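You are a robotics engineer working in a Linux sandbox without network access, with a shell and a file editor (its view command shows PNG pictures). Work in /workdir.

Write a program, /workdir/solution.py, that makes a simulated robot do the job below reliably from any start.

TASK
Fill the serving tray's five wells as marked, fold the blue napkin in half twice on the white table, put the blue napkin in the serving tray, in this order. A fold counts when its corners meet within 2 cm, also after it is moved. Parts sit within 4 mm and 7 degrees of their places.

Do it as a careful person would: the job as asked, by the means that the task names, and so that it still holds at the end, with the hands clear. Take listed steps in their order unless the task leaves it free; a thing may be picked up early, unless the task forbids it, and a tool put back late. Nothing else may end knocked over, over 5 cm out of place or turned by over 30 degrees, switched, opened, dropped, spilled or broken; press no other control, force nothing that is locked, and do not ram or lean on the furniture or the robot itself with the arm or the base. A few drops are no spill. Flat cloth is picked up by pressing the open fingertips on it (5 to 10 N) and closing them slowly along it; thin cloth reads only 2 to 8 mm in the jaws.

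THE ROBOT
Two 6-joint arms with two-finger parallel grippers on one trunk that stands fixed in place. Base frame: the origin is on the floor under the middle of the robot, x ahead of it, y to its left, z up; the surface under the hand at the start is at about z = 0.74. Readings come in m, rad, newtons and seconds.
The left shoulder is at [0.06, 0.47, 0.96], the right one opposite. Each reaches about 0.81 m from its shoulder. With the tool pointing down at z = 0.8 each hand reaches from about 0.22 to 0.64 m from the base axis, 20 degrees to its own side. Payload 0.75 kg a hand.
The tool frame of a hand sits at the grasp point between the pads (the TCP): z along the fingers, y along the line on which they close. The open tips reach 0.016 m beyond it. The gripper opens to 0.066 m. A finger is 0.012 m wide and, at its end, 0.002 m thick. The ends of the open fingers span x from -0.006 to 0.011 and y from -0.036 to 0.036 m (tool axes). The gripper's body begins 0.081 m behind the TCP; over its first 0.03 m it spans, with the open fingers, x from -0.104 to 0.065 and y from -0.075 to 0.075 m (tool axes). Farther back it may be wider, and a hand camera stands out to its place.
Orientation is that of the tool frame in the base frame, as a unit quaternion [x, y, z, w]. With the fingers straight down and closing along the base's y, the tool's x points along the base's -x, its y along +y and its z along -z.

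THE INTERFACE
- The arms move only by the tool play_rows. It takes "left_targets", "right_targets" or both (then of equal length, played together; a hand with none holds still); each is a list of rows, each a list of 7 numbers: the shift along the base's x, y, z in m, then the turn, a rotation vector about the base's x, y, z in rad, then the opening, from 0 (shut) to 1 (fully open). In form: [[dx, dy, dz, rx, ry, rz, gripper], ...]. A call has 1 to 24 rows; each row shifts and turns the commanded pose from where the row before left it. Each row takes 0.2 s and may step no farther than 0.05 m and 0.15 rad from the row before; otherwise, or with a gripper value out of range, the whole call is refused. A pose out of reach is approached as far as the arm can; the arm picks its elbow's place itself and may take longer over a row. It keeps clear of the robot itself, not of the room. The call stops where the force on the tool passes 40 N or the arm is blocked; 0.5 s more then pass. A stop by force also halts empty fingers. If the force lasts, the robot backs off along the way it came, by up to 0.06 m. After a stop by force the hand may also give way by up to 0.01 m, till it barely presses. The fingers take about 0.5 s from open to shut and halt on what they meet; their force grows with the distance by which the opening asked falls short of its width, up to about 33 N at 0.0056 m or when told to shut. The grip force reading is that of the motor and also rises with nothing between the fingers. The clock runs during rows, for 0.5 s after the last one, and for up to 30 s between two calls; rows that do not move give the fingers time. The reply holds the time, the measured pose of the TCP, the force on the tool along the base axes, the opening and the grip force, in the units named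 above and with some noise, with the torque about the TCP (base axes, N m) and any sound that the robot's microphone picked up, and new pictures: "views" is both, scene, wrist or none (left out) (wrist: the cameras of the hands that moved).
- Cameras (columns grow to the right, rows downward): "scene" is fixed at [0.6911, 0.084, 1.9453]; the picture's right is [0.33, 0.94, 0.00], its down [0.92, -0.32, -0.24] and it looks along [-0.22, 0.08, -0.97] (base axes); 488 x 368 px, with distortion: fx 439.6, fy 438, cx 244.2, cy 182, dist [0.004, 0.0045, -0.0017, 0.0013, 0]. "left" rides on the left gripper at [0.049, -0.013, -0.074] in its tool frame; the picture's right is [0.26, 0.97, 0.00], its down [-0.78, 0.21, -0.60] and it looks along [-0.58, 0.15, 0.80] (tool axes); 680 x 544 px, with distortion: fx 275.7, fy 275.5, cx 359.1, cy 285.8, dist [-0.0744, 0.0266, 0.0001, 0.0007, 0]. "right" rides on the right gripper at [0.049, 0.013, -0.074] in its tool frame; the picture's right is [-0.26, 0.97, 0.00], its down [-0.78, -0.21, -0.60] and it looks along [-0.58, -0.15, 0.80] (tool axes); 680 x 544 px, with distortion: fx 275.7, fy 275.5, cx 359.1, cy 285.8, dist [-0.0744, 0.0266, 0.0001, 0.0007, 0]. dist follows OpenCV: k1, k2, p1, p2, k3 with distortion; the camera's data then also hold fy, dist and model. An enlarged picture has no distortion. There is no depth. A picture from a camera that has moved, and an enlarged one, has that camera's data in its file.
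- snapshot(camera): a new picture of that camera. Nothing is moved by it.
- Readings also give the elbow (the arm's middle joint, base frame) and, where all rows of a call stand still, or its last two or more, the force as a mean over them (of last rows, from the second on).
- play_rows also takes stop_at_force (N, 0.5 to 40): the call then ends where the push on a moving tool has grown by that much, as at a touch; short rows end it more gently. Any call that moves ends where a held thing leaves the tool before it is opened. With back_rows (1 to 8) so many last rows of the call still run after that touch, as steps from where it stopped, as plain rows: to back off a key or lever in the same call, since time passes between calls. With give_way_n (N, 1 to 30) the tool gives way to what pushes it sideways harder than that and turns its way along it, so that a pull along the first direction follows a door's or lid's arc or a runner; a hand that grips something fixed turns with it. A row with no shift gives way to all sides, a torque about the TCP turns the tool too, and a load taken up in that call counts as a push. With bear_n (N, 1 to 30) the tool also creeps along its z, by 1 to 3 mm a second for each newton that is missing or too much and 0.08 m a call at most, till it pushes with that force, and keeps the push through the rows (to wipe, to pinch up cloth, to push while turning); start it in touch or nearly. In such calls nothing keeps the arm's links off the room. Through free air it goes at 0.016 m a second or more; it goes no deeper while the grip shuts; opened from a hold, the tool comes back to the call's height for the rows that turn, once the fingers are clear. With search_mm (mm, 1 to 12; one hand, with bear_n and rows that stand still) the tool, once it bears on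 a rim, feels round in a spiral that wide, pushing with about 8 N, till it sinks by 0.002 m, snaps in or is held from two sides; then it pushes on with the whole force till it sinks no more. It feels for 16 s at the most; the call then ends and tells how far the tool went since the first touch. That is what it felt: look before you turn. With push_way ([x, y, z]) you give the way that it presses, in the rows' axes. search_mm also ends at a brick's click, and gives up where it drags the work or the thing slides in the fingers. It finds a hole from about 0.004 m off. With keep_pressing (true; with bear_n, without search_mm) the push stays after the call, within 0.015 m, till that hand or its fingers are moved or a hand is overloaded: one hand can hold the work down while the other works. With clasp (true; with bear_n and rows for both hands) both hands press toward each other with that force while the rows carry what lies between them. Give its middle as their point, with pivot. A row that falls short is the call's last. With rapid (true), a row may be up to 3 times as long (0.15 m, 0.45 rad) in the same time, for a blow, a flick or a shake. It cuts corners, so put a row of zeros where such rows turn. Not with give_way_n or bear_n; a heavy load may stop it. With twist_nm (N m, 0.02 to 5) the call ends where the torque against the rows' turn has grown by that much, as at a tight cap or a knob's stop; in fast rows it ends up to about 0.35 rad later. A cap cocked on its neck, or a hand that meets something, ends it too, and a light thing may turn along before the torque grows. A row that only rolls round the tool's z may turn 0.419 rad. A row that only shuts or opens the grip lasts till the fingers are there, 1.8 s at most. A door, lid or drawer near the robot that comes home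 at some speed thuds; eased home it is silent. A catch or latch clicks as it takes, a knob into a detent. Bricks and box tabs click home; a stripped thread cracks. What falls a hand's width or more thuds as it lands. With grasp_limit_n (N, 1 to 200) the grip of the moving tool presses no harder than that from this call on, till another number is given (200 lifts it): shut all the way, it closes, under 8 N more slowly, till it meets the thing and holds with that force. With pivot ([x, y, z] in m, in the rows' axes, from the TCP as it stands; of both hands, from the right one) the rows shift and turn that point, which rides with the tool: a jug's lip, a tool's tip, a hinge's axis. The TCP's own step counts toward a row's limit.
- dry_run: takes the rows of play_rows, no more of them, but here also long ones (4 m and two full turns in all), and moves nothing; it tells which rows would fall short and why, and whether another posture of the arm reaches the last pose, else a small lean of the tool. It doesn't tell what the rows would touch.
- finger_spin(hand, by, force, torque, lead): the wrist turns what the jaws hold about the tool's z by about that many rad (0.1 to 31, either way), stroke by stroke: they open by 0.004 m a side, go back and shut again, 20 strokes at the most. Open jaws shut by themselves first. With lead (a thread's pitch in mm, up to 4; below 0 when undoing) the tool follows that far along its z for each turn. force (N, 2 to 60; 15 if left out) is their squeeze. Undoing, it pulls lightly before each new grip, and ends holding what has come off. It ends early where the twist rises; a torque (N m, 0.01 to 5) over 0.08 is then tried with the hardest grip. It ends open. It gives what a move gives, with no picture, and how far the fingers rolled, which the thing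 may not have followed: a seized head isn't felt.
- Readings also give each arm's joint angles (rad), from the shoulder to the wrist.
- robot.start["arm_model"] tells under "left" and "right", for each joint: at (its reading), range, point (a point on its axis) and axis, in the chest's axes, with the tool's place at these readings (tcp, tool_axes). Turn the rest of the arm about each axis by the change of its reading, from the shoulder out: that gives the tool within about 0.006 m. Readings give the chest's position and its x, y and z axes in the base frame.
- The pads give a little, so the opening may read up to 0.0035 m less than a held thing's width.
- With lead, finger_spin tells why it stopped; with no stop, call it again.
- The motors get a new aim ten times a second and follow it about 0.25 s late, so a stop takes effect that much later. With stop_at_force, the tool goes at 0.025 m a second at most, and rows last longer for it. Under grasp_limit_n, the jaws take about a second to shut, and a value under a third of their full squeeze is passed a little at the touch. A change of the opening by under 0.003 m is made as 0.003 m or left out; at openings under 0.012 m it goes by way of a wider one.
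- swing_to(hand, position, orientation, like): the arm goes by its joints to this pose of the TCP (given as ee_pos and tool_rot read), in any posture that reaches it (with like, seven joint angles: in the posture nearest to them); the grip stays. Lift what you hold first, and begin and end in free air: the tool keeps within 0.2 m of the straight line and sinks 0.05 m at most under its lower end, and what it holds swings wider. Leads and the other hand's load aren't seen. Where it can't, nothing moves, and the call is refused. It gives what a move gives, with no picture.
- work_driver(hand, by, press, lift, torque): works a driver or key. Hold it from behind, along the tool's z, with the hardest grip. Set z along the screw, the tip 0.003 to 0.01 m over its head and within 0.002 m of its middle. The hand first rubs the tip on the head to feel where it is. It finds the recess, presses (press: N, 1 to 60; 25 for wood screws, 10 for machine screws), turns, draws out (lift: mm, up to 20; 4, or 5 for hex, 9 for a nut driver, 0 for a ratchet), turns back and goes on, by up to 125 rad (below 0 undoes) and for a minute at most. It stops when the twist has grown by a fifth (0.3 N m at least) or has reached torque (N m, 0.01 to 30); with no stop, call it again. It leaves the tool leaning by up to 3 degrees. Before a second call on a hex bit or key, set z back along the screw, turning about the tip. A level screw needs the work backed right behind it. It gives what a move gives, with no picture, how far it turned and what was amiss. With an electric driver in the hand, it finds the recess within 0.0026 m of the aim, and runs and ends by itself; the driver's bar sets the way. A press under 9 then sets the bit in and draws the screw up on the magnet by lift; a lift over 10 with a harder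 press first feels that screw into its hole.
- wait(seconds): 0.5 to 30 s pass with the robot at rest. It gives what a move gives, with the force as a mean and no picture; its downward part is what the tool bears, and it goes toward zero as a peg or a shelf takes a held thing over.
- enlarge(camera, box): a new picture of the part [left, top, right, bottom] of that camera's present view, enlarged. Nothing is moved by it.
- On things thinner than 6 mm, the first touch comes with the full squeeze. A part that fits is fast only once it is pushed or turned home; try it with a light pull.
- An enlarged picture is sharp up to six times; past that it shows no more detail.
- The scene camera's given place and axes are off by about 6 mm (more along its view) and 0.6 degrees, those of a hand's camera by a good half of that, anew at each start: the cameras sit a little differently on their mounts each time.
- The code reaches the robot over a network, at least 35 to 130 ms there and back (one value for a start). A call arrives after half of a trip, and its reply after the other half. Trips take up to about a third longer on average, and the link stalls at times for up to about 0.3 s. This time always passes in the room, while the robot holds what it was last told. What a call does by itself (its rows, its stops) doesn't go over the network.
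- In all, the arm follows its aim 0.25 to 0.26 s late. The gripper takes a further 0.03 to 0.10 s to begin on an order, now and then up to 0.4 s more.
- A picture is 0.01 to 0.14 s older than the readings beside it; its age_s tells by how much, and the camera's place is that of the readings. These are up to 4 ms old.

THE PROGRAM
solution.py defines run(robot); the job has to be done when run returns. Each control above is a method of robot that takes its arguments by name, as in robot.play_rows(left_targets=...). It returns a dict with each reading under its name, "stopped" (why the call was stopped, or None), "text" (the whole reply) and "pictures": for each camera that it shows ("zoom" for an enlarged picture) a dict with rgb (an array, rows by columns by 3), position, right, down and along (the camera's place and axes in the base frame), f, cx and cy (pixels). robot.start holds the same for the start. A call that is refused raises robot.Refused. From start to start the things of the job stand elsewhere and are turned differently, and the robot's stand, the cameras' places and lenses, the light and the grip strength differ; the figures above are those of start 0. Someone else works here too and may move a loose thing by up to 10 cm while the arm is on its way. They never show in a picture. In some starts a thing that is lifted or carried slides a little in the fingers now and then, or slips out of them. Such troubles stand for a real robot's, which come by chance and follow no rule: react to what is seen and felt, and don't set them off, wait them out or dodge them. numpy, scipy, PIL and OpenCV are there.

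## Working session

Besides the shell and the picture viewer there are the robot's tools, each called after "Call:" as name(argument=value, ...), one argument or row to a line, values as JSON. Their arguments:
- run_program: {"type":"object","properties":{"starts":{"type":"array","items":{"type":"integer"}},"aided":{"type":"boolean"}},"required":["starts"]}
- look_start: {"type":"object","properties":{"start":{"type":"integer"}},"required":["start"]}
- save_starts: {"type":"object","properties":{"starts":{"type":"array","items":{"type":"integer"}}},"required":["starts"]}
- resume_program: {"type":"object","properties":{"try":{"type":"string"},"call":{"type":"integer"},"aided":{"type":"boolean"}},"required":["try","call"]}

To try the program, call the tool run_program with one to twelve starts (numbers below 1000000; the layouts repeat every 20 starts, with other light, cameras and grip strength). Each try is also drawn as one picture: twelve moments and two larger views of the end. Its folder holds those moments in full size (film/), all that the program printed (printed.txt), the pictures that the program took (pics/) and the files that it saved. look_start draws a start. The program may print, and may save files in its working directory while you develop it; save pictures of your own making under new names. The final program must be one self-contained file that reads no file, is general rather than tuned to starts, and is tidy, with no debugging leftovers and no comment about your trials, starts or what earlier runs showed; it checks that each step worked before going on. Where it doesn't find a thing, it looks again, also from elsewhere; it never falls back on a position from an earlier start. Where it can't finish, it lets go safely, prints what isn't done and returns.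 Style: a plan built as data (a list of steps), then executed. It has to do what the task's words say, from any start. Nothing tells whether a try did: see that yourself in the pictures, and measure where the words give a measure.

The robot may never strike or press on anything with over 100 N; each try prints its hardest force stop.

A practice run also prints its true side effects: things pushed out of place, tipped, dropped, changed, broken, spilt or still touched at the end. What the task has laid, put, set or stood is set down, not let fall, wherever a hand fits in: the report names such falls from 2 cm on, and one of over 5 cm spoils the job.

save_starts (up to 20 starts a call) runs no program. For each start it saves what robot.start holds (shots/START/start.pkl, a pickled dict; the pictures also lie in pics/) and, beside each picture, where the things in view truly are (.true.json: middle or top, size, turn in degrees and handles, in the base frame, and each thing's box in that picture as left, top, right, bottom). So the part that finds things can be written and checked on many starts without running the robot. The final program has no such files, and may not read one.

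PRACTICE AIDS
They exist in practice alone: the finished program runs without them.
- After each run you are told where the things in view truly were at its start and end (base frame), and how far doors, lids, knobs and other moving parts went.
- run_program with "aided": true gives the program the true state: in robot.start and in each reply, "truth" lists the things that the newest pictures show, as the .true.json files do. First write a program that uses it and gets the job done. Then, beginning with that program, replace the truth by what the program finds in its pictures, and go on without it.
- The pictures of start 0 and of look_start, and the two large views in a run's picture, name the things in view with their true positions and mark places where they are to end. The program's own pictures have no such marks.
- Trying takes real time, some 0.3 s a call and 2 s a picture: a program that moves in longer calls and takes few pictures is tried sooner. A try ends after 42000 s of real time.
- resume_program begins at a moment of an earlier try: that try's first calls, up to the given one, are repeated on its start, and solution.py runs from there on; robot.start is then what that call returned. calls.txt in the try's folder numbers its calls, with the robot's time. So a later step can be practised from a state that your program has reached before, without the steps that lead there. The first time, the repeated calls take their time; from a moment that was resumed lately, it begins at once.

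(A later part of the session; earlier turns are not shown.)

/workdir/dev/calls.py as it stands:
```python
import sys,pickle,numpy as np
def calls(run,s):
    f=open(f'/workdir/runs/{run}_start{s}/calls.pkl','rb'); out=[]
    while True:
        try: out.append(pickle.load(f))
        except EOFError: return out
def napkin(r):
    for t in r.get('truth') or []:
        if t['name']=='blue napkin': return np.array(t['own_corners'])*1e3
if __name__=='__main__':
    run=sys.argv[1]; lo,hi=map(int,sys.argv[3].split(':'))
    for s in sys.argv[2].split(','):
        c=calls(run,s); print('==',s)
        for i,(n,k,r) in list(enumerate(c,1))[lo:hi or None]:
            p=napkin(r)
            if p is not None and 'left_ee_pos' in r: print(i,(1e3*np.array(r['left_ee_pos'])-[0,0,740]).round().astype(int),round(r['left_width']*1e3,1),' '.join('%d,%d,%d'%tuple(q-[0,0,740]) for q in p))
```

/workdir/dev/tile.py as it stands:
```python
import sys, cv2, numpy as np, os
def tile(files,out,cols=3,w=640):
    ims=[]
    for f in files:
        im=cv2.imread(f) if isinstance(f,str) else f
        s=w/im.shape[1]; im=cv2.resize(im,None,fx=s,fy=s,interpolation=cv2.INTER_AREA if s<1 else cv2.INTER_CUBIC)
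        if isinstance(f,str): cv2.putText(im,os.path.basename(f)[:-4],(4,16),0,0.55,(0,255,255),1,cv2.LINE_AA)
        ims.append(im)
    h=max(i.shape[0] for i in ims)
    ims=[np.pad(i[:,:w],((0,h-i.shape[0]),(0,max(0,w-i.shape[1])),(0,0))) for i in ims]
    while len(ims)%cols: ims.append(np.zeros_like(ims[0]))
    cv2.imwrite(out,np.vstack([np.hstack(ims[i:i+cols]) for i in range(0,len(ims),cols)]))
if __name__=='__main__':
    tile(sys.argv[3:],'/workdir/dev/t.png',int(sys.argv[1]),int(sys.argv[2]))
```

Call:
run_program(
  starts=[0,1,3,4,5,7,9,10,11,14,17,18],
  aided=true,
)

```text
start 0: the program ran to its end; ended at 222 s after 70 calls; force stops 0; side effects: none; picture: runs/049_start0/film.png
truly, at the start (base frame, m): serving tray middle [0.568, 0.34, 0.756], turned 86.0 degrees; juice glass middle [0.585, 0.424, 0.786], turned 86.0 degrees; green dip pot middle [0.676, 0.372, 0.769], turned 86.0 degrees; yellow butter pot middle [0.668, 0.272, 0.767], turned 86.0 degrees; white salt shaker middle [0.571, 0.245, 0.773], turned 86.0 degrees; black pepper shaker middle [0.578, 0.329, 0.773], turned 86.0 degrees; blue napkin middle [0.445, -0.02, 0.74], its own corners [[0.261, 0.169, 0.741], [0.259, -0.194, 0.741], [0.62, -0.203, 0.741], [0.622, 0.161, 0.741]], 100% lying open; white table top [0.52, 0.13, 0.74], turned -90.0 degrees; serving tray top [0.61, 0.337, 0.746], turned 86.0 degrees
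truly, at the end (base frame, m): serving tray middle [0.568, 0.34, 0.756], turned 86.0 degrees; juice glass middle [0.583, 0.42, 0.786], turned 85.0 degrees; green dip pot middle [0.676, 0.372, 0.769], turned 86.0 degrees; yellow butter pot middle [0.546, 0.245, 0.767], turned -85.0 degrees; white salt shaker middle [0.607, 0.468, 0.772], turned 126.0 degrees; black pepper shaker middle [0.597, 0.329, 0.76], turned -32.0 degrees; blue napkin middle [0.445, -0.02, 0.74], its own corners [[0.261, 0.169, 0.741], [0.259, -0.194, 0.741], [0.62, -0.203, 0.741], [0.622, 0.161, 0.741]], 100% lying open; white table top [0.52, 0.13, 0.74], turned -90.0 degrees; serving tray top [0.61, 0.337, 0.746], turned 86.0 degrees; yellow screw cap middle [0.28, -0.493, 0.757], turned 0.0 degrees; blue screw cap middle [0.28, -0.558, 0.757], turned 0.0 degrees; red screw cap middle [0.28, -0.428, 0.757], turned 0.0 degrees; white dripper middle [0.355, -0.501, 0.76], turned 0.0 degrees; white dripper middle [0.355, -0.549, 0.76], turned 0.0 degrees; white dripper middle [0.355, -0.453, 0.76], turned 0.0 degrees; green screw cap middle [0.28, -0.623, 0.757], turned 0.0 degrees
The salt shaker has fallen over.
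The butter pot has fallen over.
The butter pot has fallen over.
The salt shaker has fallen over.
The salt shaker has fallen over.

start 1: the program ran to its end; ended at 624 s after 243 calls; force stops 0; side effects: none; picture: runs/049_start1/film.png
truly, at the start (base frame, m): serving tray middle [0.503, 0.396, 0.756], turned -98.0 degrees; juice glass middle [0.481, 0.313, 0.786], turned -98.0 degrees; green dip pot middle [0.393, 0.371, 0.769], turned -98.0 degrees; yellow butter pot middle [0.407, 0.47, 0.767], turned -98.0 degrees; white salt shaker middle [0.506, 0.492, 0.773], turned -98.0 degrees; black pepper shaker middle [0.494, 0.407, 0.773], turned -98.0 degrees; blue napkin middle [0.485, -0.081, 0.74], its own corners [[0.329, 0.131, 0.741], [0.28, -0.227, 0.741], [0.633, -0.286, 0.741], [0.685, 0.074, 0.741]], 100% lying open; white table top [0.52, 0.13, 0.74], turned -90.0 degrees; serving tray top [0.462, 0.402, 0.746], turned -98.0 degrees
truly, at the end (base frame, m): serving tray middle [0.503, 0.396, 0.756], turned -98.0 degrees; juice glass middle [0.647, 0.49, 0.798], turned -100.0 degrees; green dip pot middle [0.637, 0.421, 0.781], turned -179.0 degrees; yellow butter pot middle [0.408, 0.47, 0.767], turned -98.0 degrees; white salt shaker middle [0.521, 0.487, 0.773], turned -64.0 degrees; black pepper shaker middle [0.449, 0.403, 0.773], turned 113.0 degrees; blue napkin middle [0.485, -0.081, 0.74], its own corners [[0.329, 0.131, 0.741], [0.28, -0.227, 0.741], [0.633, -0.286, 0.741], [0.685, 0.074, 0.741]], 100% lying open; white table top [0.52, 0.13, 0.74], turned -90.0 degrees; serving tray top [0.462, 0.402, 0.746], turned -98.0 degrees; yellow screw cap middle [0.28, -0.493, 0.757], turned 0.0 degrees; blue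 screw cap middle [0.28, -0.558, 0.757], turned 0.0 degrees; red screw cap middle [0.28, -0.428, 0.757], turned 0.0 degrees; white dripper middle [0.355, -0.501, 0.76], turned 0.0 degrees; white dripper middle [0.355, -0.453, 0.76], turned 0.0 degrees; white dripper middle [0.355, -0.549, 0.76], turned 0.0 degrees; green screw cap middle [0.28, -0.623, 0.757], turned 0.0 degrees
The pepper shaker has fallen over.
The pepper shaker has fallen over.
The pepper shaker has fallen over.
The pepper shaker has fallen over.
The pepper shaker has fallen over.
The pepper shaker has fallen over.
The pepper shaker has fallen over.
The pepper shaker has fallen over.
The pepper shaker has fallen over.
The pepper shaker has fallen over.
The pepper shaker has fallen over.
The pepper shaker has fallen over.
The pepper shaker has fallen over.
The pepper shaker has fallen over.
The pepper shaker has fallen over.
The pepper shaker has fallen over.
The juice glass has fallen over.
Trying again: an arm was stopped on its way (stopped in row 4 (left hand): the held thing left the tool; the commanded pose is now the measured one).

start 3: the program ran to its end; ended at 845 s after 338 calls; force stops 1, the hardest at 47 N; side effects: none; picture: runs/049_start3/film.png
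truly, at the start (base frame, m): serving tray middle [0.558, 0.372, 0.756], turned -77.0 degrees; juice glass middle [0.567, 0.287, 0.786], turned -77.0 degrees; green dip pot middle [0.464, 0.31, 0.769], turned -77.0 degrees; yellow butter pot middle [0.442, 0.408, 0.767], turned -77.0 degrees; white salt shaker middle [0.527, 0.463, 0.773], turned -77.0 degrees; black pepper shaker middle [0.546, 0.38, 0.773], turned -77.0 degrees; blue napkin middle [0.495, -0.02, 0.74], its own corners [[0.311, 0.169, 0.741], [0.309, -0.194, 0.741], [0.67, -0.203, 0.741], [0.672, 0.161, 0.741]], 100% lying open; white table top [0.57, 0.13, 0.74], turned -90.0 degrees; serving tray top [0.517, 0.363, 0.746], turned -77.0 degrees
truly, at the end (base frame, m): serving tray middle [0.558, 0.372, 0.756], turned -77.0 degrees; juice glass middle [0.567, 0.287, 0.786], turned -80.0 degrees; green dip pot middle [0.449, 0.311, 0.769], turned -91.0 degrees; yellow butter pot middle [0.439, 0.437, 0.767], turned 47.0 degrees; white salt shaker middle [0.523, 0.455, 0.773], turned -15.0 degrees; black pepper shaker middle [0.546, 0.38, 0.773], turned -78.0 degrees; blue napkin middle [0.495, -0.02, 0.74], its own corners [[0.311, 0.169, 0.741], [0.309, -0.194, 0.741], [0.67, -0.203, 0.741], [0.672, 0.161, 0.741]], 100% lying open; white table top [0.57, 0.13, 0.74], turned -90.0 degrees; serving tray top [0.517, 0.363, 0.746], turned -77.0 degrees; yellow screw cap middle [0.33, -0.493, 0.757], turned 0.0 degrees; blue screw cap middle [0.33, -0.558, 0.757], turned 0.0 degrees; red screw cap middle [0.33, -0.428, 0.757], turned 0.0 degrees; green screw cap middle [0.33, -0.623, 0.757], turned 0.0 degrees; white dripper middle [0.405, -0.501, 0.76], turned 0.0 degrees; white dripper middle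 [0.405, -0.453, 0.76], turned 0.0 degrees; white dripper middle [0.405, -0.549, 0.76], turned 0.0 degrees
The salt shaker has fallen over.
The salt shaker has fallen over.
The salt shaker has fallen over.
The juice glass has fallen over.
The juice glass has fallen over.
The juice glass has fallen over.
The juice glass has fallen over.
The juice glass has fallen over.
The juice glass has fallen over.
The butter pot has fallen over.
The butter pot has fallen over.
The juice glass has fallen over.
The juice glass has fallen over.
The juice glass has fallen over.
The juice glass has fallen over.
The juice glass has fallen over.
The juice glass has fallen over.
The juice glass has fallen over.
The juice glass has fallen over.
The juice glass has fallen over.
The juice glass has fallen over.
The juice glass has fallen over.
The juice glass has fallen over.
The juice glass has fallen over.
The juice glass has fallen over.
The juice glass has fallen over.
The juice glass has fallen over.

start 4: the program ran to its end; ended at 621 s after 219 calls; force stops 0; side effects: none; picture: runs/049_start4/film.png
truly, at the start (base frame, m): serving tray middle [0.465, 0.354, 0.756], turned -94.0 degrees; juice glass middle [0.45, 0.27, 0.786], turned -94.0 degrees; green dip pot middle [0.358, 0.321, 0.769], turned -94.0 degrees; yellow butter pot middle [0.364, 0.421, 0.767], turned -94.0 degrees; white salt shaker middle [0.461, 0.45, 0.773], turned -94.0 degrees; black pepper shaker middle [0.456, 0.365, 0.773], turned -94.0 degrees; blue napkin middle [0.477, -0.009, 0.74], its own corners [[0.269, 0.152, 0.741], [0.318, -0.206, 0.741], [0.675, -0.165, 0.741], [0.626, 0.194, 0.741]], 100% lying open; white table top [0.57, 0.13, 0.74], turned -90.0 degrees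; serving tray top [0.424, 0.357, 0.746], turned -94.0 degrees
truly, at the end (base frame, m): serving tray middle [0.464, 0.323, 0.756], turned -87.0 degrees; juice glass middle [0.499, 0.209, 0.786], turned -132.0 degrees; green dip pot middle [0.467, 0.257, 0.769], turned 48.0 degrees; yellow butter pot middle [0.354, 0.381, 0.767], turned -86.0 degrees; white salt shaker middle [0.451, 0.419, 0.773], turned -88.0 degrees; black pepper shaker middle [0.486, 0.325, 0.773], turned -40.0 degrees; blue napkin middle [0.477, -0.01, 0.741], its own corners [[0.27, 0.153, 0.741], [0.318, -0.206, 0.741], [0.675, -0.165, 0.741], [0.629, 0.18, 0.741]], 100% lying open; white table top [0.57, 0.13, 0.74], turned -90.0 degrees; serving tray top [0.422, 0.321, 0.746], turned -87.0 degrees; yellow screw cap middle [0.33, -0.493, 0.757], turned 0.0 degrees; red screw cap middle [0.33, -0.428, 0.757], turned 0.0 degrees; blue screw cap middle [0.33, -0.558, 0.757], turned 0.0 degrees; green screw cap middle [0.33, -0.623, 0.757], turned 0.0 degrees; white dripper middle [0.405, -0.501, 0.76], turned 0.0 degrees; white dripper middle [0.405, -0.453, 0.76], turned 0.0 degrees; white dripper middle [0.405, -0.549, 0.76], turned 0.0 degrees
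The pepper shaker has fallen over.
The juice glass has fallen over.
The juice glass has fallen over.
The juice glass has fallen over.
The juice glass has fallen over.
The juice glass has fallen over.
The juice glass has fallen over.
The juice glass has fallen over.
The juice glass has fallen over.
The dip pot has fallen over.
The juice glass has fallen over.
The juice glass has fallen over.
The juice glass has fallen over.
The juice glass has fallen over.
The juice glass has fallen over.
The juice glass has fallen over.
The juice glass has fallen over.
The juice glass has fallen over.

start 5: the program ran to its end; ended at 293 s after 99 calls; force stops 0; side effects: none; picture: runs/049_start5/film.png
truly, at the start (base frame, m): serving tray middle [0.476, 0.392, 0.756], turned 81.0 degrees; juice glass middle [0.499, 0.475, 0.786], turned 81.0 degrees; green dip pot middle [0.586, 0.416, 0.769], turned 81.0 degrees; yellow butter pot middle [0.57, 0.317, 0.767], turned 81.0 degrees; white salt shaker middle [0.471, 0.297, 0.773], turned 81.0 degrees; black pepper shaker middle [0.484, 0.381, 0.773], turned 81.0 degrees; blue napkin middle [0.479, -0.053, 0.74], its own corners [[0.296, 0.136, 0.741], [0.293, -0.227, 0.741], [0.653, -0.236, 0.741], [0.656, 0.127, 0.741]], 100% lying open; white table top [0.57, 0.13, 0.74], turned -90.0 degrees; serving tray top [0.517, 0.386, 0.746], turned 81.0 degrees
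truly, at the end (base frame, m): serving tray middle [0.476, 0.392, 0.756], turned 81.0 degrees; juice glass middle [0.448, 0.509, 0.781], turned 28.0 degrees; green dip pot middle [0.586, 0.416, 0.769], turned 81.0 degrees; yellow butter pot middle [0.57, 0.317, 0.767], turned 81.0 degrees; white salt shaker middle [0.442, 0.306, 0.773], turned -75.0 degrees; black pepper shaker middle [0.46, 0.439, 0.773], turned -53.0 degrees; blue napkin middle [0.479, -0.053, 0.74], its own corners [[0.296, 0.136, 0.741], [0.293, -0.227, 0.741], [0.653, -0.236, 0.741], [0.656, 0.127, 0.741]], 100% lying open; white table top [0.57, 0.13, 0.74], turned -90.0 degrees; serving tray top [0.517, 0.386, 0.746], turned 81.0 degrees; yellow screw cap middle [0.33, -0.493, 0.757], turned 0.0 degrees; blue screw cap middle [0.33, -0.558, 0.757], turned 0.0 degrees; red screw cap middle [0.33, -0.428, 0.757], turned 0.0 degrees; green screw cap middle [0.33, -0.623, 0.757], turned 0.0 degrees; white dripper middle [0.405, -0.501, 0.76], turned 0.0 degrees; white dripper middle [0.405, -0.453, 0.76], turned 0.0 degrees; white dripper middle [0.405, -0.549, 0.76], turned 0.0 degrees
The juice glass has fallen over.
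The salt shaker has fallen over.
The salt shaker has fallen over.
The juice glass has fallen over.
The pepper shaker has fallen over.
The pepper shaker has fallen over.
The juice glass has fallen over.

start 7: the program ran to its end; ended at 907 s after 333 calls; force stops 0; side effects: none; picture: runs/049_start7/film.png
truly, at the start (base frame, m): serving tray middle [0.461, 0.385, 0.756], turned 177.0 degrees; juice glass middle [0.377, 0.399, 0.786], turned 177.0 degrees; green dip pot middle [0.427, 0.492, 0.769], turned 177.0 degrees; yellow butter pot middle [0.526, 0.487, 0.767], turned 177.0 degrees; white salt shaker middle [0.557, 0.39, 0.773], turned 177.0 degrees; black pepper shaker middle [0.472, 0.394, 0.773], turned 177.0 degrees; blue napkin middle [0.481, -0.078, 0.74], its own corners [[0.306, 0.119, 0.741], [0.288, -0.244, 0.741], [0.647, -0.268, 0.741], [0.665, 0.094, 0.741]], 100% lying open; white table top [0.57, 0.13, 0.74], turned -90.0 degrees; serving tray top [0.463, 0.426, 0.746], turned 177.0 degrees
truly, at the end (base frame, m): serving tray middle [0.462, 0.385, 0.756], turned 177.0 degrees; juice glass middle [0.378, 0.458, 0.773], turned -173.0 degrees; green dip pot middle [0.461, 0.363, 0.769], turned 160.0 degrees; yellow butter pot middle [0.527, 0.487, 0.767], turned 177.0 degrees; white salt shaker middle [0.557, 0.39, 0.773], turned 177.0 degrees; black pepper shaker middle [0.461, 0.366, 0.778], turned 15.0 degrees; blue napkin middle [0.481, -0.078, 0.74], its own corners [[0.306, 0.119, 0.741], [0.288, -0.244, 0.741], [0.647, -0.268, 0.741], [0.665, 0.094, 0.741]], 100% lying open; white table top [0.57, 0.13, 0.74], turned -90.0 degrees; serving tray top [0.464, 0.426, 0.746], turned 177.0 degrees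; yellow screw cap middle [0.33, -0.493, 0.757], turned 0.0 degrees; blue screw cap middle [0.33, -0.558, 0.757], turned 0.0 degrees; red screw cap middle [0.33, -0.428, 0.757], turned 0.0 degrees; green screw cap middle [0.33, -0.623, 0.757], turned 0.0 degrees; white dripper middle [0.405, -0.501, 0.76], turned 0.0 degrees; white dripper middle [0.405, -0.453, 0.76], turned 0.0 degrees; white dripper middle [0.405, -0.549, 0.76], turned 0.0 degrees
The dip pot has fallen over.
The pepper shaker has fallen over.
The pepper shaker has fallen over.
The pepper shaker has fallen over.
The pepper shaker has fallen over.
The pepper shaker has fallen over.
The pepper shaker has fallen over.
The pepper shaker has fallen over.
The pepper shaker has fallen over.
The dip pot has fallen over.
The pepper shaker has fallen over.
The pepper shaker has fallen over.
The pepper shaker has fallen over.
The pepper shaker has fallen over.
The pepper shaker has fallen over.
The pepper shaker has fallen over.
The pepper shaker has fallen over.
The pepper shaker has fallen over.
The pepper shaker has fallen over.
The pepper shaker has fallen over.
The pepper shaker has fallen over.
The pepper shaker has fallen over.
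The pepper shaker has fallen over.
The pepper shaker has fallen over.
The pepper shaker has fallen over.
The pepper shaker has fallen over.
The pepper shaker has fallen over.

start 9: the program ran to its end; ended at 620 s after 211 calls; force stops 0; side effects: none; picture: runs/049_start9/film.png
truly, at the start (base frame, m): serving tray middle [0.446, 0.347, 0.756], turned -91.0 degrees; juice glass middle [0.434, 0.262, 0.786], turned -91.0 degrees; green dip pot middle [0.34, 0.309, 0.769], turned -91.0 degrees; yellow butter pot middle [0.342, 0.409, 0.767], turned -91.0 degrees; white salt shaker middle [0.438, 0.442, 0.773], turned -91.0 degrees; black pepper shaker middle [0.436, 0.357, 0.773], turned -91.0 degrees; blue napkin middle [0.462, -0.107, 0.74], its own corners [[0.293, 0.095, 0.741], [0.264, -0.267, 0.741], [0.623, -0.302, 0.741], [0.651, 0.06, 0.741]], 100% lying open; white table top [0.52, 0.08, 0.74], turned -90.0 degrees; serving tray top [0.405, 0.348, 0.746], turned -91.0 degrees
truly, at the end (base frame, m): serving tray middle [0.446, 0.347, 0.756], turned -91.0 degrees; juice glass middle [0.434, 0.262, 0.786], turned -91.0 degrees; green dip pot middle [0.34, 0.309, 0.769], turned -91.0 degrees; yellow butter pot middle [0.346, 0.437, 0.767], turned 140.0 degrees; white salt shaker middle [0.475, 0.433, 0.773], turned -46.0 degrees; black pepper shaker middle [0.572, 0.223, 0.785], turned -92.0 degrees; blue napkin middle [0.462, -0.107, 0.74], its own corners [[0.293, 0.095, 0.741], [0.264, -0.267, 0.741], [0.623, -0.302, 0.741], [0.651, 0.06, 0.741]], 100% lying open; white table top [0.52, 0.08, 0.74], turned -90.0 degrees; serving tray top [0.404, 0.348, 0.746], turned -91.0 degrees; red screw cap middle [0.28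, -0.478, 0.757], turned 0.0 degrees; yellow screw cap middle [0.28, -0.543, 0.757], turned 0.0 degrees; blue screw cap middle [0.28, -0.608, 0.757], turned 0.0 degrees; white dripper middle [0.355, -0.503, 0.76], turned 0.0 degrees; white dripper middle [0.355, -0.551, 0.76], turned 0.0 degrees; white dripper middle [0.355, -0.599, 0.76], turned 0.0 degrees; dripper stand middle [0.355, -0.575, 0.748], turned -90.0 degrees
The salt shaker has fallen over.
The salt shaker has fallen over.
The salt shaker has fallen over.
The salt shaker has fallen over.
The salt shaker has fallen over.
The salt shaker has fallen over.
The salt shaker has fallen over.
The salt shaker has fallen over.
The pepper shaker has fallen over.
The butter pot has fallen over.
The pepper shaker has fallen over.
Trying again: the pepper shaker or the tray has moved.
Trying again: the pepper shaker is caught on the rim.

start 10: the program ran to its end; ended at 285 s after 113 calls; force stops 0; side effects: none; picture: runs/049_start10/film.png
truly, at the start (base frame, m): serving tray middle [0.608, 0.373, 0.756], turned -12.0 degrees; juice glass middle [0.69, 0.347, 0.786], turned -12.0 degrees; green dip pot middle [0.627, 0.263, 0.769], turned -12.0 degrees; yellow butter pot middle [0.529, 0.283, 0.767], turned -12.0 degrees; white salt shaker middle [0.513, 0.383, 0.773], turned -12.0 degrees; black pepper shaker middle [0.597, 0.366, 0.773], turned -12.0 degrees; blue napkin middle [0.506, -0.069, 0.74], its own corners [[0.336, 0.132, 0.741], [0.309, -0.229, 0.741], [0.667, -0.263, 0.741], [0.695, 0.099, 0.741]], 100% lying open; white table top [0.57, 0.13, 0.74], turned -90.0 degrees; serving tray top [0.6, 0.333, 0.746], turned -12.0 degrees
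truly, at the end (base frame, m): serving tray middle [0.608, 0.374, 0.756], turned -12.0 degrees; juice glass middle [0.525, 0.364, 0.773], turned -76.0 degrees; green dip pot middle [0.591, 0.507, 0.781], turned 50.0 degrees; yellow butter pot middle [0.529, 0.283, 0.767], turned -12.0 degrees; white salt shaker middle [0.554, 0.432, 0.759], turned -157.0 degrees; black pepper shaker middle [0.751, 0.475, 0.785], turned 165.0 degrees; blue napkin middle [0.506, -0.069, 0.74], its own corners [[0.336, 0.132, 0.741], [0.309, -0.229, 0.741], [0.667, -0.263, 0.741], [0.695, 0.099, 0.741]], 100% lying open; white table top [0.57, 0.13, 0.74], turned -90.0 degrees; serving tray top [0.6, 0.333, 0.746], turned -12.0 degrees; yellow screw cap middle [0.33, -0.493, 0.757], turned 0.0 degrees; blue screw cap middle [0.33, -0.558, 0.757], turned 0.0 degrees; red screw cap middle [0.33, -0.428, 0.757], turned 0.0 degrees; green screw cap middle [0.33, -0.623, 0.757], turned 0.0 degrees; white dripper middle [0.405, -0.501, 0.76], turned 0.0 degrees; white dripper middle [0.405, -0.549, 0.76], turned 0.0 degrees; dripper stand middle [0.405, -0.525, 0.748], turned -90.0 degrees
The pepper shaker has fallen over.
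The pepper shaker has fallen over.
The dip pot has fallen over.
The salt shaker has fallen over.

start 11: the program ran to its end; ended at 580 s after 147 calls; force stops 0; side effects: none; picture: runs/049_start11/film.png
truly, at the start (base frame, m): serving tray middle [0.527, 0.384, 0.756], turned 85.0 degrees; juice glass middle [0.544, 0.468, 0.786], turned 85.0 degrees; green dip pot middle [0.635, 0.415, 0.769], turned 85.0 degrees; yellow butter pot middle [0.627, 0.316, 0.767], turned 85.0 degrees; white salt shaker middle [0.529, 0.289, 0.773], turned 85.0 degrees; black pepper shaker middle [0.536, 0.373, 0.773], turned 85.0 degrees; blue napkin middle [0.467, -0.003, 0.74], its own corners [[0.259, 0.158, 0.741], [0.308, -0.202, 0.741], [0.665, -0.159, 0.741], [0.616, 0.201, 0.741]], 100% lying open; white table top [0.52, 0.18, 0.74], turned -90.0 degrees; serving tray top [0.569, 0.381, 0.746], turned 85.0 degrees
truly, at the end (base frame, m): serving tray middle [0.528, 0.384, 0.756], turned 85.0 degrees; juice glass middle [0.491, 0.475, 0.772], turned 174.0 degrees; green dip pot middle [0.636, 0.415, 0.769], turned 85.0 degrees; yellow butter pot middle [0.627, 0.316, 0.767], turned 85.0 degrees; white salt shaker middle [0.533, 0.287, 0.773], turned 86.0 degrees; black pepper shaker middle [0.501, 0.297, 0.773], turned 91.0 degrees; blue napkin middle [0.467, -0.003, 0.74], its own corners [[0.259, 0.158, 0.741], [0.308, -0.202, 0.741], [0.665, -0.159, 0.741], [0.616, 0.201, 0.741]], 100% lying open; white table top [0.52, 0.18, 0.74], turned -90.0 degrees; serving tray top [0.569, 0.381, 0.746], turned 85.0 degrees; blue screw cap middle [0.28, -0.508, 0.757], turned 0.0 degrees; yellow screw cap middle [0.28, -0.443, 0.757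], turned 0.0 degrees; green screw cap middle [0.28, -0.573, 0.757], turned 0.0 degrees; white dripper middle [0.355, -0.499, 0.76], turned 0.0 degrees; white dripper middle [0.355, -0.547, 0.76], turned 0.0 degrees; white dripper middle [0.355, -0.451, 0.76], turned 0.0 degrees; red screw cap middle [0.28, -0.378, 0.757], turned 0.0 degrees
The salt shaker has fallen over.
The pepper shaker has fallen over.
The salt shaker has fallen over.
The salt shaker has fallen over.
The salt shaker has fallen over.
The pepper shaker has fallen over.
The salt shaker has fallen over.
The salt shaker has fallen over.
The salt shaker has fallen over.
The pepper shaker has fallen over.
The salt shaker has fallen over.
The salt shaker has fallen over.
The pepper shaker has fallen over.
The salt shaker has fallen over.

start 14: the program ran to its end; ended at 112 s after 42 calls; force stops 0; side effects: none; picture: runs/049_start14/film.png
truly, at the start (base frame, m): serving tray middle [0.528, 0.38, 0.756], turned -174.0 degrees; juice glass middle [0.442, 0.38, 0.786], turned -174.0 degrees; green dip pot middle [0.476, 0.48, 0.769], turned -174.0 degrees; yellow butter pot middle [0.576, 0.491, 0.767], turned -174.0 degrees; white salt shaker middle [0.621, 0.4, 0.773], turned -174.0 degrees; black pepper shaker middle [0.537, 0.391, 0.773], turned -174.0 degrees; blue napkin middle [0.434, -0.046, 0.74], its own corners [[0.232, 0.123, 0.741], [0.268, -0.239, 0.741], [0.627, -0.209, 0.741], [0.59, 0.152, 0.741]], 100% lying open; white table top [0.52, 0.13, 0.74], turned -90.0 degrees; serving tray top [0.523, 0.421, 0.746], turned -174.0 degrees
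truly, at the end (base frame, m): serving tray middle [0.528, 0.38, 0.756], turned -174.0 degrees; juice glass middle [0.485, 0.394, 0.773], turned -149.0 degrees; green dip pot middle [0.476, 0.48, 0.769], turned -174.0 degrees; yellow butter pot middle [0.577, 0.479, 0.767], turned -175.0 degrees; white salt shaker middle [0.583, 0.53, 0.771], turned 157.0 degrees; black pepper shaker middle [0.399, 0.377, 0.771], turned -33.0 degrees; blue napkin middle [0.434, -0.046, 0.74], its own corners [[0.232, 0.123, 0.741], [0.268, -0.239, 0.741], [0.627, -0.209, 0.741], [0.59, 0.152, 0.741]], 100% lying open; white table top [0.52, 0.13, 0.74], turned -90.0 degrees; serving tray top [0.523, 0.421, 0.746], turned -174.0 degrees; yellow screw cap middle [0.28, -0.493, 0.757], turned 0.0 degrees; blue screw cap middle [0.28, -0.558, 0.757], turned 0.0 degrees; red screw cap middle [0.28, -0.428, 0.757], turned 0.0 degrees; white dripper middle [0.355, -0.501, 0.76], turned 0.0 degrees; white dripper middle [0.355, -0.453, 0.76], turned 0.0 degrees; white dripper middle [0.355, -0.549, 0.76], turned 0.0 degrees; green screw cap middle [0.28, -0.623, 0.757], turned 0.0 degrees
The juice glass has fallen over.
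The salt shaker has fallen over.

start 17: the program ran to its end; ended at 379 s after 169 calls; force stops 0; side effects: none; picture: runs/049_start17/film.png
truly, at the start (base frame, m): serving tray middle [0.561, 0.351, 0.756], turned 78.0 degrees; juice glass middle [0.588, 0.432, 0.786], turned 78.0 degrees; green dip pot middle [0.672, 0.369, 0.769], turned 78.0 degrees; yellow butter pot middle [0.652, 0.271, 0.767], turned 78.0 degrees; white salt shaker middle [0.552, 0.256, 0.773], turned 78.0 degrees; black pepper shaker middle [0.569, 0.339, 0.773], turned 78.0 degrees; blue napkin middle [0.495, -0.02, 0.74], its own corners [[0.311, 0.169, 0.741], [0.309, -0.194, 0.741], [0.67, -0.203, 0.741], [0.672, 0.161, 0.741]], 100% lying open; white table top [0.57, 0.13, 0.74], turned -90.0 degrees; serving tray top [0.602, 0.343, 0.746], turned 78.0 degrees
truly, at the end (base frame, m): serving tray middle [0.566, 0.35, 0.756], turned 78.0 degrees; juice glass middle [0.417, 0.267, 0.798], turned -2.0 degrees; green dip pot middle [0.676, 0.368, 0.769], turned 78.0 degrees; yellow butter pot middle [0.677, 0.264, 0.767], turned 67.0 degrees; white salt shaker middle [0.454, 0.447, 0.785], turned 96.0 degrees; black pepper shaker middle [0.464, 0.493, 0.785], turned 114.0 degrees; blue napkin middle [0.495, -0.02, 0.74], its own corners [[0.311, 0.169, 0.741], [0.309, -0.194, 0.741], [0.67, -0.203, 0.741], [0.672, 0.161, 0.741]], 100% lying open; white table top [0.57, 0.13, 0.74], turned -90.0 degrees; serving tray top [0.606, 0.342, 0.746], turned 78.0 degrees; yellow screw cap middle [0.33, -0.493, 0.757], turned 0.0 degrees; blue screw cap middle [0.33, -0.558, 0.757], turned 0.0 degrees; red screw cap middle [0.33, -0.428, 0.757], turned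 0.0 degrees; green screw cap middle [0.33, -0.623, 0.757], turned 0.0 degrees; white dripper middle [0.405, -0.501, 0.76], turned 0.0 degrees; white dripper middle [0.405, -0.549, 0.76], turned 0.0 degrees; white dripper middle [0.405, -0.453, 0.76], turned 0.0 degrees
The juice glass has fallen over.
The salt shaker has fallen over.
solution.py:1502: RuntimeWarning: invalid value encountered in arccos
  note("pick lean", np.degrees(np.arccos(-pick[2, 2])).round(), ints(pick[:3, 3]), np.degrees(arm.angles_for(pick)[3:]).round(), "place lean", np.degrees(np.arccos(-place[2, 2])).round(), ints(place[:3, 3]), np.degrees(arm.angles_for(place)[3:]).round(), "width", width, "RELAY" * int(lies(place @ held)))
The salt shaker has fallen over.
Trying again: the salt shaker is caught on the rim.
The pepper shaker has fallen over.

start 18: the program ran to its end; ended at 398 s after 165 calls; force stops 0; side effects: none; picture: runs/049_start18/film.png
truly, at the start (base frame, m): serving tray middle [0.462, 0.382, 0.756], turned -13.0 degrees; juice glass middle [0.543, 0.354, 0.786], turned -13.0 degrees; green dip pot middle [0.478, 0.271, 0.769], turned -13.0 degrees; yellow butter pot middle [0.381, 0.293, 0.767], turned -13.0 degrees; white salt shaker middle [0.367, 0.393, 0.773], turned -13.0 degrees; black pepper shaker middle [0.45, 0.374, 0.773], turned -13.0 degrees; blue napkin middle [0.491, -0.081, 0.74], its own corners [[0.293, 0.093, 0.741], [0.32, -0.269, 0.741], [0.679, -0.249, 0.741], [0.652, 0.113, 0.741]], 100% lying open; white table top [0.57, 0.13, 0.74], turned -90.0 degrees; serving tray top [0.453, 0.342, 0.746], turned -13.0 degrees
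truly, at the end (base frame, m): serving tray middle [0.463, 0.386, 0.756], turned -12.0 degrees; juice glass middle [0.545, 0.359, 0.786], turned -12.0 degrees; green dip pot middle [0.483, 0.276, 0.769], turned -14.0 degrees; yellow butter pot middle [0.508, 0.507, 0.779], turned 2.0 degrees; white salt shaker middle [0.562, 0.496, 0.785], turned -27.0 degrees; black pepper shaker middle [0.608, 0.487, 0.785], turned -47.0 degrees; blue napkin middle [0.491, -0.081, 0.74], its own corners [[0.293, 0.093, 0.741], [0.32, -0.269, 0.741], [0.679, -0.249, 0.741], [0.652, 0.113, 0.741]], 100% lying open; white table top [0.57, 0.13, 0.74], turned -90.0 degrees; serving tray top [0.455, 0.345, 0.746], turned -12.0 degrees; yellow screw cap middle [0.33, -0.493, 0.757], turned 0.0 degrees; blue screw cap middle [0.33, -0.558, 0.757], turned 0.0 degrees; red screw cap middle [0.33, -0.428, 0.757], turned 0.0 degrees; green screw cap middle [0.33, -0.623, 0.757], turned 0.0 degrees; white dripper middle [0.405, -0.501, 0.76], turned 0.0 degrees; white dripper middle [0.405, -0.549, 0.76], turned 0.0 degrees; dripper stand middle [0.405, -0.525, 0.748], turned -90.0 degrees
The salt shaker has fallen over.
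The salt shaker has fallen over.
The salt shaker has fallen over.
The butter pot has fallen over.
The pepper shaker has fallen over.
The pepper shaker has fallen over.
```

```bash
cd /workdir && for s in 0 1 3 4 5 7 9 10 11 14 17 18; do echo "== $s"; grep -E "KNOCK|RESULT|TROUBLE|CRASH" runs/049_start$s/log.txt | cut -c1-150; done; grep -E "spotted|lying|pick lean|at pick|KNOCK|sighted" runs/049_start1/log.txt | sed 's/np.float64//g' | cut -c1-170 | sed -n 8,50p
```

```text
== 0
KNOCKED salt shaker 17 ([0.607, 0.468, 0.772], 54) ([596, 461, 759], True)
TROUBLE the salt shaker has fallen over where the hand cannot take it ([0.607, 0.468, 0.772], 54)
KNOCKED butter pot 29 ([0.578, 0.285, 0.766], 86) ([569, 273, 766], True)
TROUBLE the salt shaker has fallen over where the hand cannot take it ([0.546, 0.245, 0.767], 0)
KNOCKED pepper shaker 70 ([0.597, 0.329, 0.76], 90) ([596, 461, 759], True)
TROUBLE the salt shaker has fallen over where the hand cannot take it ([0.597, 0.329, 0.76], 90)
== 1
KNOCKED pepper shaker 18 ([0.484, 0.424, 0.76], 90) ([489, 416, 759], True)
TROUBLE the pepper shaker is not in its well ([0.486, 0.422, 0.76], 90)
KNOCKED dip pot 106 ([0.397, 0.317, 0.769], 0) ([399, 308, 769], False)
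RESULT dip pot ([0.637, 0.421, 0.781], 0)
KNOCKED juice glass 204 ([0.472, 0.335, 0.773], 88) ([475, 325, 772], True)
RESULT juice glass ([0.647, 0.49, 0.798], 0)
== 3
KNOCKED salt shaker 17 ([0.563, 0.451, 0.76], 90) ([556, 440, 759], True)
TROUBLE the salt shaker is not in its well ([0.523, 0.455, 0.773], 0)
KNOCKED butter pot 132 ([0.435, 0.382, 0.766], 86) ([429, 373, 766], True)
TROUBLE the butter pot is not in its well ([0.439, 0.437, 0.767], 0)
KNOCK not taken
KNOCKED pepper shaker 244 ([0.546, 0.38, 0.773], 0) ([541, 371, 773], False)
TROUBLE the pepper shaker is not in its well ([0.546, 0.38, 0.773], 0)
== 4
KNOCKED pepper shaker 18 ([0.463, 0.387, 0.76], 90) ([468, 396, 759], True)
TROUBLE the pepper shaker is not in its well ([0.488, 0.353, 0.773], 0)
KNOCKED dip pot 127 ([0.457, 0.272, 0.77], 87) ([462, 280, 769], True)
TROUBLE the dip pot is not in its well ([0.467, 0.257, 0.769], 0)
TROUBLE there is no room to hold the juice glass ([0.499, 0.209, 0.786], 0)
== 5
KNOCKED juice glass 17 ([0.448, 0.509, 0.781], 72) ([454, 532, 772], True)
TROUBLE the juice glass has fallen over where the hand cannot take it ([0.448, 0.509, 0.781], 72)
KNOCKED salt shaker 29 ([0.46, 0.411, 0.76], 90) ([468, 430, 759], True)
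TROUBLE the juice glass has fallen over where the hand cannot take it ([0.442, 0.306, 0.773], 0)
KNOCKED pepper shaker 71 ([0.509, 0.464, 0.76], 90) ([516, 482, 759], True)
TROUBLE the juice glass has fallen over where the hand cannot take it ([0.46, 0.439, 0.773], 0)
== 7
KNOCKED pepper shaker 20 ([0.374, 0.486, 0.762], 90) ([515, 564, 753], True)
TROUBLE the pepper shaker is not in its well ([0.425, 0.487, 0.778], 0)
KNOCKED dip pot 130 ([0.387, 0.443, 0.769], 88) ([381, 444, 769], True)
TROUBLE the dip pot is not in its well ([0.461, 0.363, 0.769], 0)
KNOCKED juice glass 239 ([0.378, 0.458, 0.773], 88) ([372, 457, 772], True)
TROUBLE the juice glass is not in its well ([0.378, 0.458, 0.773], 88)
== 9
KNOCKED salt shaker 17 ([0.458, 0.357, 0.76], 90) ([460, 356, 759], True)
TROUBLE the salt shaker is not in its well ([0.475, 0.433, 0.773], 0)
TROUBLE a pose is out of the arm's reach ([0.389, 0.409, 0.766], 86)
KNOCK not taken
KNOCKED pepper shaker 122 ([0.427, 0.344, 0.76], 90) ([429, 345, 759], True)
RESULT pepper shaker ([0.572, 0.223, 0.785], 0)
== 10
KNOCKED pepper shaker 17 ([0.557, 0.367, 0.76], 90) ([544, 353, 759], True)
RESULT pepper shaker ([0.751, 0.475, 0.785], 0)
KNOCKED dip pot 72 ([0.631, 0.263, 0.77], 87) ([620, 246, 769], True)
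RESULT dip pot ([0.591, 0.507, 0.781], 0)
KNOCKED juice glass 113 ([0.525, 0.364, 0.773], 88) ([514, 347, 772], True)
TROUBLE the salt shaker has fallen over where the hand cannot take it ([0.525, 0.364, 0.773], 88)
== 11
KNOCKED juice glass 18 ([0.503, 0.487, 0.779], 76) ([403, 288, 787], True)
TROUBLE the juice glass is not in its well ([0.504, 0.485, 0.778], 78)
TROUBLE there is no room to hold the salt shaker ([0.53, 0.289, 0.773], 0)
KNOCKED pepper shaker 106 ([0.552, 0.446, 0.76], 90) ([558, 459, 759], True)
TROUBLE the salt shaker has fallen over where the hand cannot take it ([0.501, 0.297, 0.773], 0)
== 14
KNOCKED juice glass 17 ([0.482, 0.392, 0.773], 88) ([475, 384, 772], True)
TROUBLE the juice glass has fallen over where the hand cannot take it ([0.482, 0.392, 0.773], 88)
KNOCKED salt shaker 29 ([0.583, 0.53, 0.771], 59) ([578, 538, 759], True)
TROUBLE the salt shaker has fallen over where the hand cannot take it ([0.583, 0.53, 0.771], 59)
TROUBLE a pose is out of the arm's reach ([0.399, 0.377, 0.771], 58)
== 17
KNOCKED juice glass 17 ([0.601, 0.294, 0.792], 41) ([620, 308, 772], True)
RESULT juice glass ([0.417, 0.267, 0.798], 0)
KNOCKED salt shaker 62 ([0.525, 0.287, 0.76], 90) ([546, 294, 759], True)
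RESULT salt shaker ([0.454, 0.447, 0.785], 0)
KNOCKED pepper shaker 143 ([0.62, 0.429, 0.76], 90) ([641, 438, 759], True)
RESULT pepper shaker ([0.464, 0.493, 0.785], 0)
== 18
KNOCKED salt shaker 17 ([0.522, 0.225, 0.77], 63) ([531, 227, 759], True)
RESULT salt shaker ([0.562, 0.496, 0.785], 0)
KNOCKED butter pot 82 ([0.368, 0.285, 0.766], 86) ([379, 282, 766], True)
RESULT butter pot ([0.508, 0.507, 0.779], 0)
KNOCKED pepper shaker 119 ([0.423, 0.317, 0.76], 90) ([429, 315, 759], True)
RESULT pepper shaker ([0.608, 0.487, 0.785], 0)
    sighted pepper shaker 0.84 [-1.  -0.3] [ 0.4  1.8 31.2]
    sighted pepper shaker 0.85 [-0.5  1.1] [-1.8 -0.1 -0.3]
    spotted butter pot 0.74 [411.7 461.1 788. ] 
    spotted dip pot 0.78 [396.6 362.5 792. ] 
    spotted salt shaker 0.85 [511.9 481.  799.5] 
    lying salt shaker [((0.51), 178), ((0.5), -5), ((0.5), -5), ((0.51), 178)]
    lying pepper shaker [((0.7), 49), ((0.6), -132), ((0.7), 49), ((0.59), -131)]
    spotted pepper shaker 0.7 [506.2 436.1 759. ] LIES
    spotted juice glass 0.87 [484.1 303.5 826. ] 
KNOCKED pepper shaker 18 ([0.484, 0.424, 0.76], 90) ([489, 416, 759], True)
    pick lean 32.0 [500, 429, 762] [22. 79. 35.] place lean 49.0 [528, 380, 792] [  96.   36. -137.] width 0.026 
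    spotted butter pot 0.73 [411.7 461.1 788. ] 
    spotted dip pot 0.78 [396.6 362.5 792. ] 
    spotted salt shaker 0.85 [512.6 480.6 799.5] 
    lying salt shaker [((0.51), 177), ((0.49), -3), ((0.49), -3), ((0.51), 177)]
    lying pepper shaker [((0.71), 49), ((0.61), -131), ((0.61), -131), ((0.71), 49)]
    spotted pepper shaker 0.71 [511.1 431.4 759. ] LIES
    spotted juice glass 0.87 [484.2 303.5 826. ] 
    pick lean 34.0 [504, 424, 767] [31. 71. 23.] place lean 49.0 [524, 382, 792] [ 118.   30. -147.] width 0.026 
    spotted butter pot 0.74 [411.7 461.1 788. ] 
    spotted dip pot 0.78 [396.7 362.5 792. ] 
    spotted salt shaker 0.84 [513.4 479.9 799.5] 
    lying salt shaker [((0.5), 177), ((0.49), -4), ((0.49), -4), ((0.5), 177)]
    lying pepper shaker [((0.72), 48), ((0.58), -133), ((0.58), -133), ((0.72), 48)]
    spotted pepper shaker 0.72 [509.1 434.1 759. ] LIES
    spotted juice glass 0.87 [484.1 303.5 826. ] 
    pick lean 34.0 [502, 427, 767] [30. 72. 22.] place lean 49.0 [524, 382, 792] [ 118.   30. -147.] width 0.026 
    spotted butter pot 0.74 [411.9 461.1 788. ] 
    spotted dip pot 0.78 [396.7 362.5 792. ] 
    spotted salt shaker 0.82 [514.6 479.5 799.5] 
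    lying salt shaker [((0.51), 177), ((0.48), -6), ((0.48), -6), ((0.51), 177)]
    lying pepper shaker [((0.7), 47), ((0.58), -133), ((0.58), -133), ((0.7), 47)]
    spotted pepper shaker 0.7 [509.2 433.5 759. ] LIES
    spotted juice glass 0.88 [484.2 303.5 826. ] 
    pick lean 34.0 [502, 427, 767] [30. 72. 22.] place lean 49.0 [524, 382, 792] [ 118.   30. -147.] width 0.026 
    spotted butter pot 0.73 [412.  461.1 788. ] 
    spotted dip pot 0.78 [396.8 362.6 792. ] 
    spotted salt shaker 0.84 [516.6 479.4 799.5] 
    lying salt shaker [((0.51), 177), ((0.48), -6), ((0.48), -6), ((0.51), 177)]
    lying pepper shaker [((0.7), 46), ((0.6), -134), ((0.6), -134), ((0.7), 46)]
    spotted pepper shaker 0.7 [510.2 433.1 759. ] LIES
    spotted juice glass 0.87 [484.3 303.6 826. ] 
    pick lean 34.0 [503, 426, 767] [29. 73. 21.] place lean 49.0 [524, 383, 792] [  96.   37. -138.] width 0.026 
```

```bash
cd /workdir && grep -A9 -m2 "pick lean" runs/049_start1/log.txt | cut -c1-170; echo; grep -A8 -m1 "pick lean" runs/049_start9/log.txt | cut -c1-170;  echo; grep -A14 -m1 "pick lean" runs/049_start4/log.txt | cut -c1-170; cat dev/pic2.py
```

```text
    pick lean 32.0 [500, 429, 762] [22. 79. 35.] place lean 49.0 [528, 380, 792] [  96.   36. -137.] width 0.026 
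[19] t=58.1 (108) | l [500.8 431.6 801.4] e[1.  2.9 3.2] F[2. 1. 2.] w43.6 
    bearings left 71 0.95 1.1 [ 0.2  0.6 -0.6  2.5  5.  -2.1] [-0.   0.1 -0.1]
[20] t=59.1 (109) | l [499.4 428.5 788.1] e[-0.5 -0.2 -0.1] F[2. 1. 2.] w43.6 
[21] t=60.6 (110) | l [505.4 420.2 781. ] e[ 5.8 -8.4 18.7] F[-12.  -2.  24.] w44.0 
[22] t=62.0 (111) | l [506.  419.8 840.8] e[ 0.4 -0.4 -0.1] F[-2.  0. -4.] w43.6 
[23] t=64.9 (113) | l [ 239.6  561.  1001.7] e[-0.5  0.9  1.8] F[6. 1. 3.] w43.6 | r [ 239.4 -497.1  999.2] e[-0.6  2.9 -0.8] F[2. 1. 1.] w66.0 
    tray fit 415 0.97 [0.2 0.1 0.  0.  0.  1.1]
    seated? butter pot 0.01 [0.8 4.2]
    seated? dip pot 0.01 [ 6.2 -7.6]
--
    pick lean 34.0 [504, 424, 767] [31. 71. 23.] place lean 49.0 [524, 382, 792] [ 118.   30. -147.] width 0.026 
[28] t=82.0 (160) | l [503.6 424.5 804.1] e[-0.8  0.   1.7] F[2. 0. 3.] w43.6 
    bearings left 135 0.92 1.1 [ 0.1  0.3 -0.6 -3.2  0.   0.1] [0.1 0.  0.1]
[29] t=83.1 (160) | l [504.1 425.4 790.9] e[-0.2  1.  -1.5] F[-9. -2.  3.] w43.6 
[30] t=84.5 (162) | l [512.5 418.  789.6] e[ 8.4 -6.3 23. ] F[-13.  -1.  30.] w43.4 
[31] t=86.2 (164) | l [512.3 418.8 847.2] e[-0.4  0.7 -2.3] F[-1.  0. -5.] w43.6 
[32] t=89.1 (166) | l [ 240.1  558.9 1000.9] e[ 0.  -1.2  0.9] F[6. 1. 3.] w43.6 | r [ 240.3 -501.4 1000.4] e[ 0.3 -1.4  0.4] F[-4.  1. -3.] w66.0 
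    tray fit 418 0.98 [ 0.2  0.  -0.   0.   0.   1.2]
    seated? butter pot 0.01 [-4.8 -6.7]
    seated? dip pot 0.01 [ 6.8 -3.4]

    pick lean 32.0 [452, 371, 762] [69. 29. 58.] place lean 49.0 [429, 440, 792] [-50.  68. 144.] width 0.026 
[18] t=66.6 (157) | l [452.2 371.8 798.5] e[0.  1.  0.3] F[ 1. -0.  4.] w45.0 
    bearings left 107 0.9 0.9 [-0.2  0.5 -0.4  1.6 -4.6  1.4] [-0.1  0.1  0.1]
[19] t=67.6 (158) | l [452.9 371.1 788.3] e[0.6 0.4 0.1] F[-6.  1.  4.] w45.0 
[20] t=69.0 (160) | l [461.1 368.9 770.4] e[ 8.9 -1.8  8.1] F[-2.  1. 10.] w44.3 
[21] t=70.4 (161) | l [460.8 369.2 828.6] e[-0.3  0.3 -1.7] F[ 0.  1. -5.] w45.0 
[22] t=74.5 (164) | l [ 239.8  560.  1000.2] e[-0.2  0.   0.3] F[5. 2. 2.] w45.0 | r [ 240.8 -499.9 1000.1] e[0.8 0.1 0.1] F[-4.  1. -3.] w66.0 
    tray fit 423 0.99 [ 0.5 -0.5 -0.1  0.   0.   3.5]
    seated? butter pot 0.01 [-7.1 -0.7]

    pick lean 26.0 [471, 412, 763] [32. 53. 54.] place lean 55.0 [491, 364, 791] [-47.  84. 138.] width 0.026 
[19] t=68.5 (163) | l [470.8 411.3 799.7] e[ 0.3 -0.1  1.1] F[ 1. -0.  4.] w44.0 
    bearings left 75 0.96 0.8 [-0.8 -0.5 -0.3 -2.1 -1.2  0.4] [-0.2 -0.2  0. ]
[20] t=69.5 (163) | l [470.3 411.1 787.7] e[-0.5 -0.6 -0.9] F[ 2. -0.  3.] w44.0 
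[21] t=70.9 (164) | l [471.7 411.2 762.9] e[ 0.9 -0.3  0.3] F[-7. -1.  4.] w44.0 
    at pick [1, -1, 0]
[22] t=72.6 (167) | l [472.5 411.9 762.8] e[1.7 0.4 0.1] F[-6.  1.  2.] w25.5 
[23] t=76.5 (172) | l [490.7 363.6 830.9] e[-0.3 -1.4 -0.1] F[-8.  6.  2.] w25.5 
    bearings left 142 0.85 0.9 [ 0.2 -1.2 -0.1  0.3 -4.3  0. ] [ 0.1 -0.4  0.2]
[24] t=77.7 (174) | l [492.1 366.  805. ] e[1.1 1.  1.9] F[-10.   5.   6.] w25.5 
[25] t=79.9 (177) | l [492.6 366.1 805. ] e[0.5 0.1 0. ] F[-7.  4.  6.] w25.5 
[26] t=81.2 (179) | l [497.8 364.5 808. ] e[ 5.1 -1.6  3. ] F[-2.  1.  1.] w47.6 
[27] t=82.7 (181) | l [499.  334.4 851.7] e[ 4.2 -2.2  3.9] F[-1.  2. -4.] w47.6 
[28] t=86.3 (183) | l [ 243.7  556.9 1004.4] e[ 4.2 -2.2  5. ] F[5. 1. 2.] w47.6 | r [ 239.6 -500.  1000.4] e[-0.4  0.   0.4] F[ 1. -2.  2.] w66.1 
    tray fit 349 0.82 [ 0.6 -0.4 -0.4  0.   0.  -1.2]
"""usage: pic2.py COLS WIDTH run:starts:kind:call,call ... (pictures by my call number, nearest at or after)"""
import sys, glob, os, cv2, numpy as np; sys.path.insert(0,'/workdir/dev')
from tile import tile
from calls import calls
def files(run,s,kind):
    d=f'/workdir/runs/{run}_start{s}/pics/'
    ids=sorted({int(os.path.basename(x).split('_')[0]) for x in glob.glob(d+'*.png')})[1:]
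    withpics=[i for i,(n,k,r) in enumerate(calls(run,s),1) if n in('snapshot','enlarge') or k.get('views') not in (None,'none')]
    if len(ids)!=len(withpics): print('count mismatch',len(ids),len(withpics))
    return {c:f for c,i in zip(withpics,ids) for f in [f'{d}{i:03d}_{kind}.png'] if os.path.exists(f)}
if __name__=='__main__':
    ims=[]
    for a in sys.argv[3:]:
        run,starts,kind,idx=a.split(':')
        for s in starts.split(','):
            fs=files(run,s,kind)
            for i in map(int,idx.split(',')):
                c=min(x for x in fs if x>=i) if i>=0 else sorted(fs)[i]
                im=cv2.LUT(cv2.imread(fs[c]),((np.arange(256)/255)**0.8*255).astype('uint8')); cv2.putText(im,f's{s} {c} {kind}',(4,24),0,0.8*im.shape[1]/680,(0,255,255),2,cv2.LINE_AA); ims.append(im)
    tile(ims,'/workdir/dev/t.png',int(sys.argv[1]),int(sys.argv[2]))
```

```bash
cd /workdir && python3 dev/pic2.py 3 640 049:1:left:19,28 049:9:left:18 049:1:zoom:15,25 049:9:zoom:15
```

```text
(no output)
```

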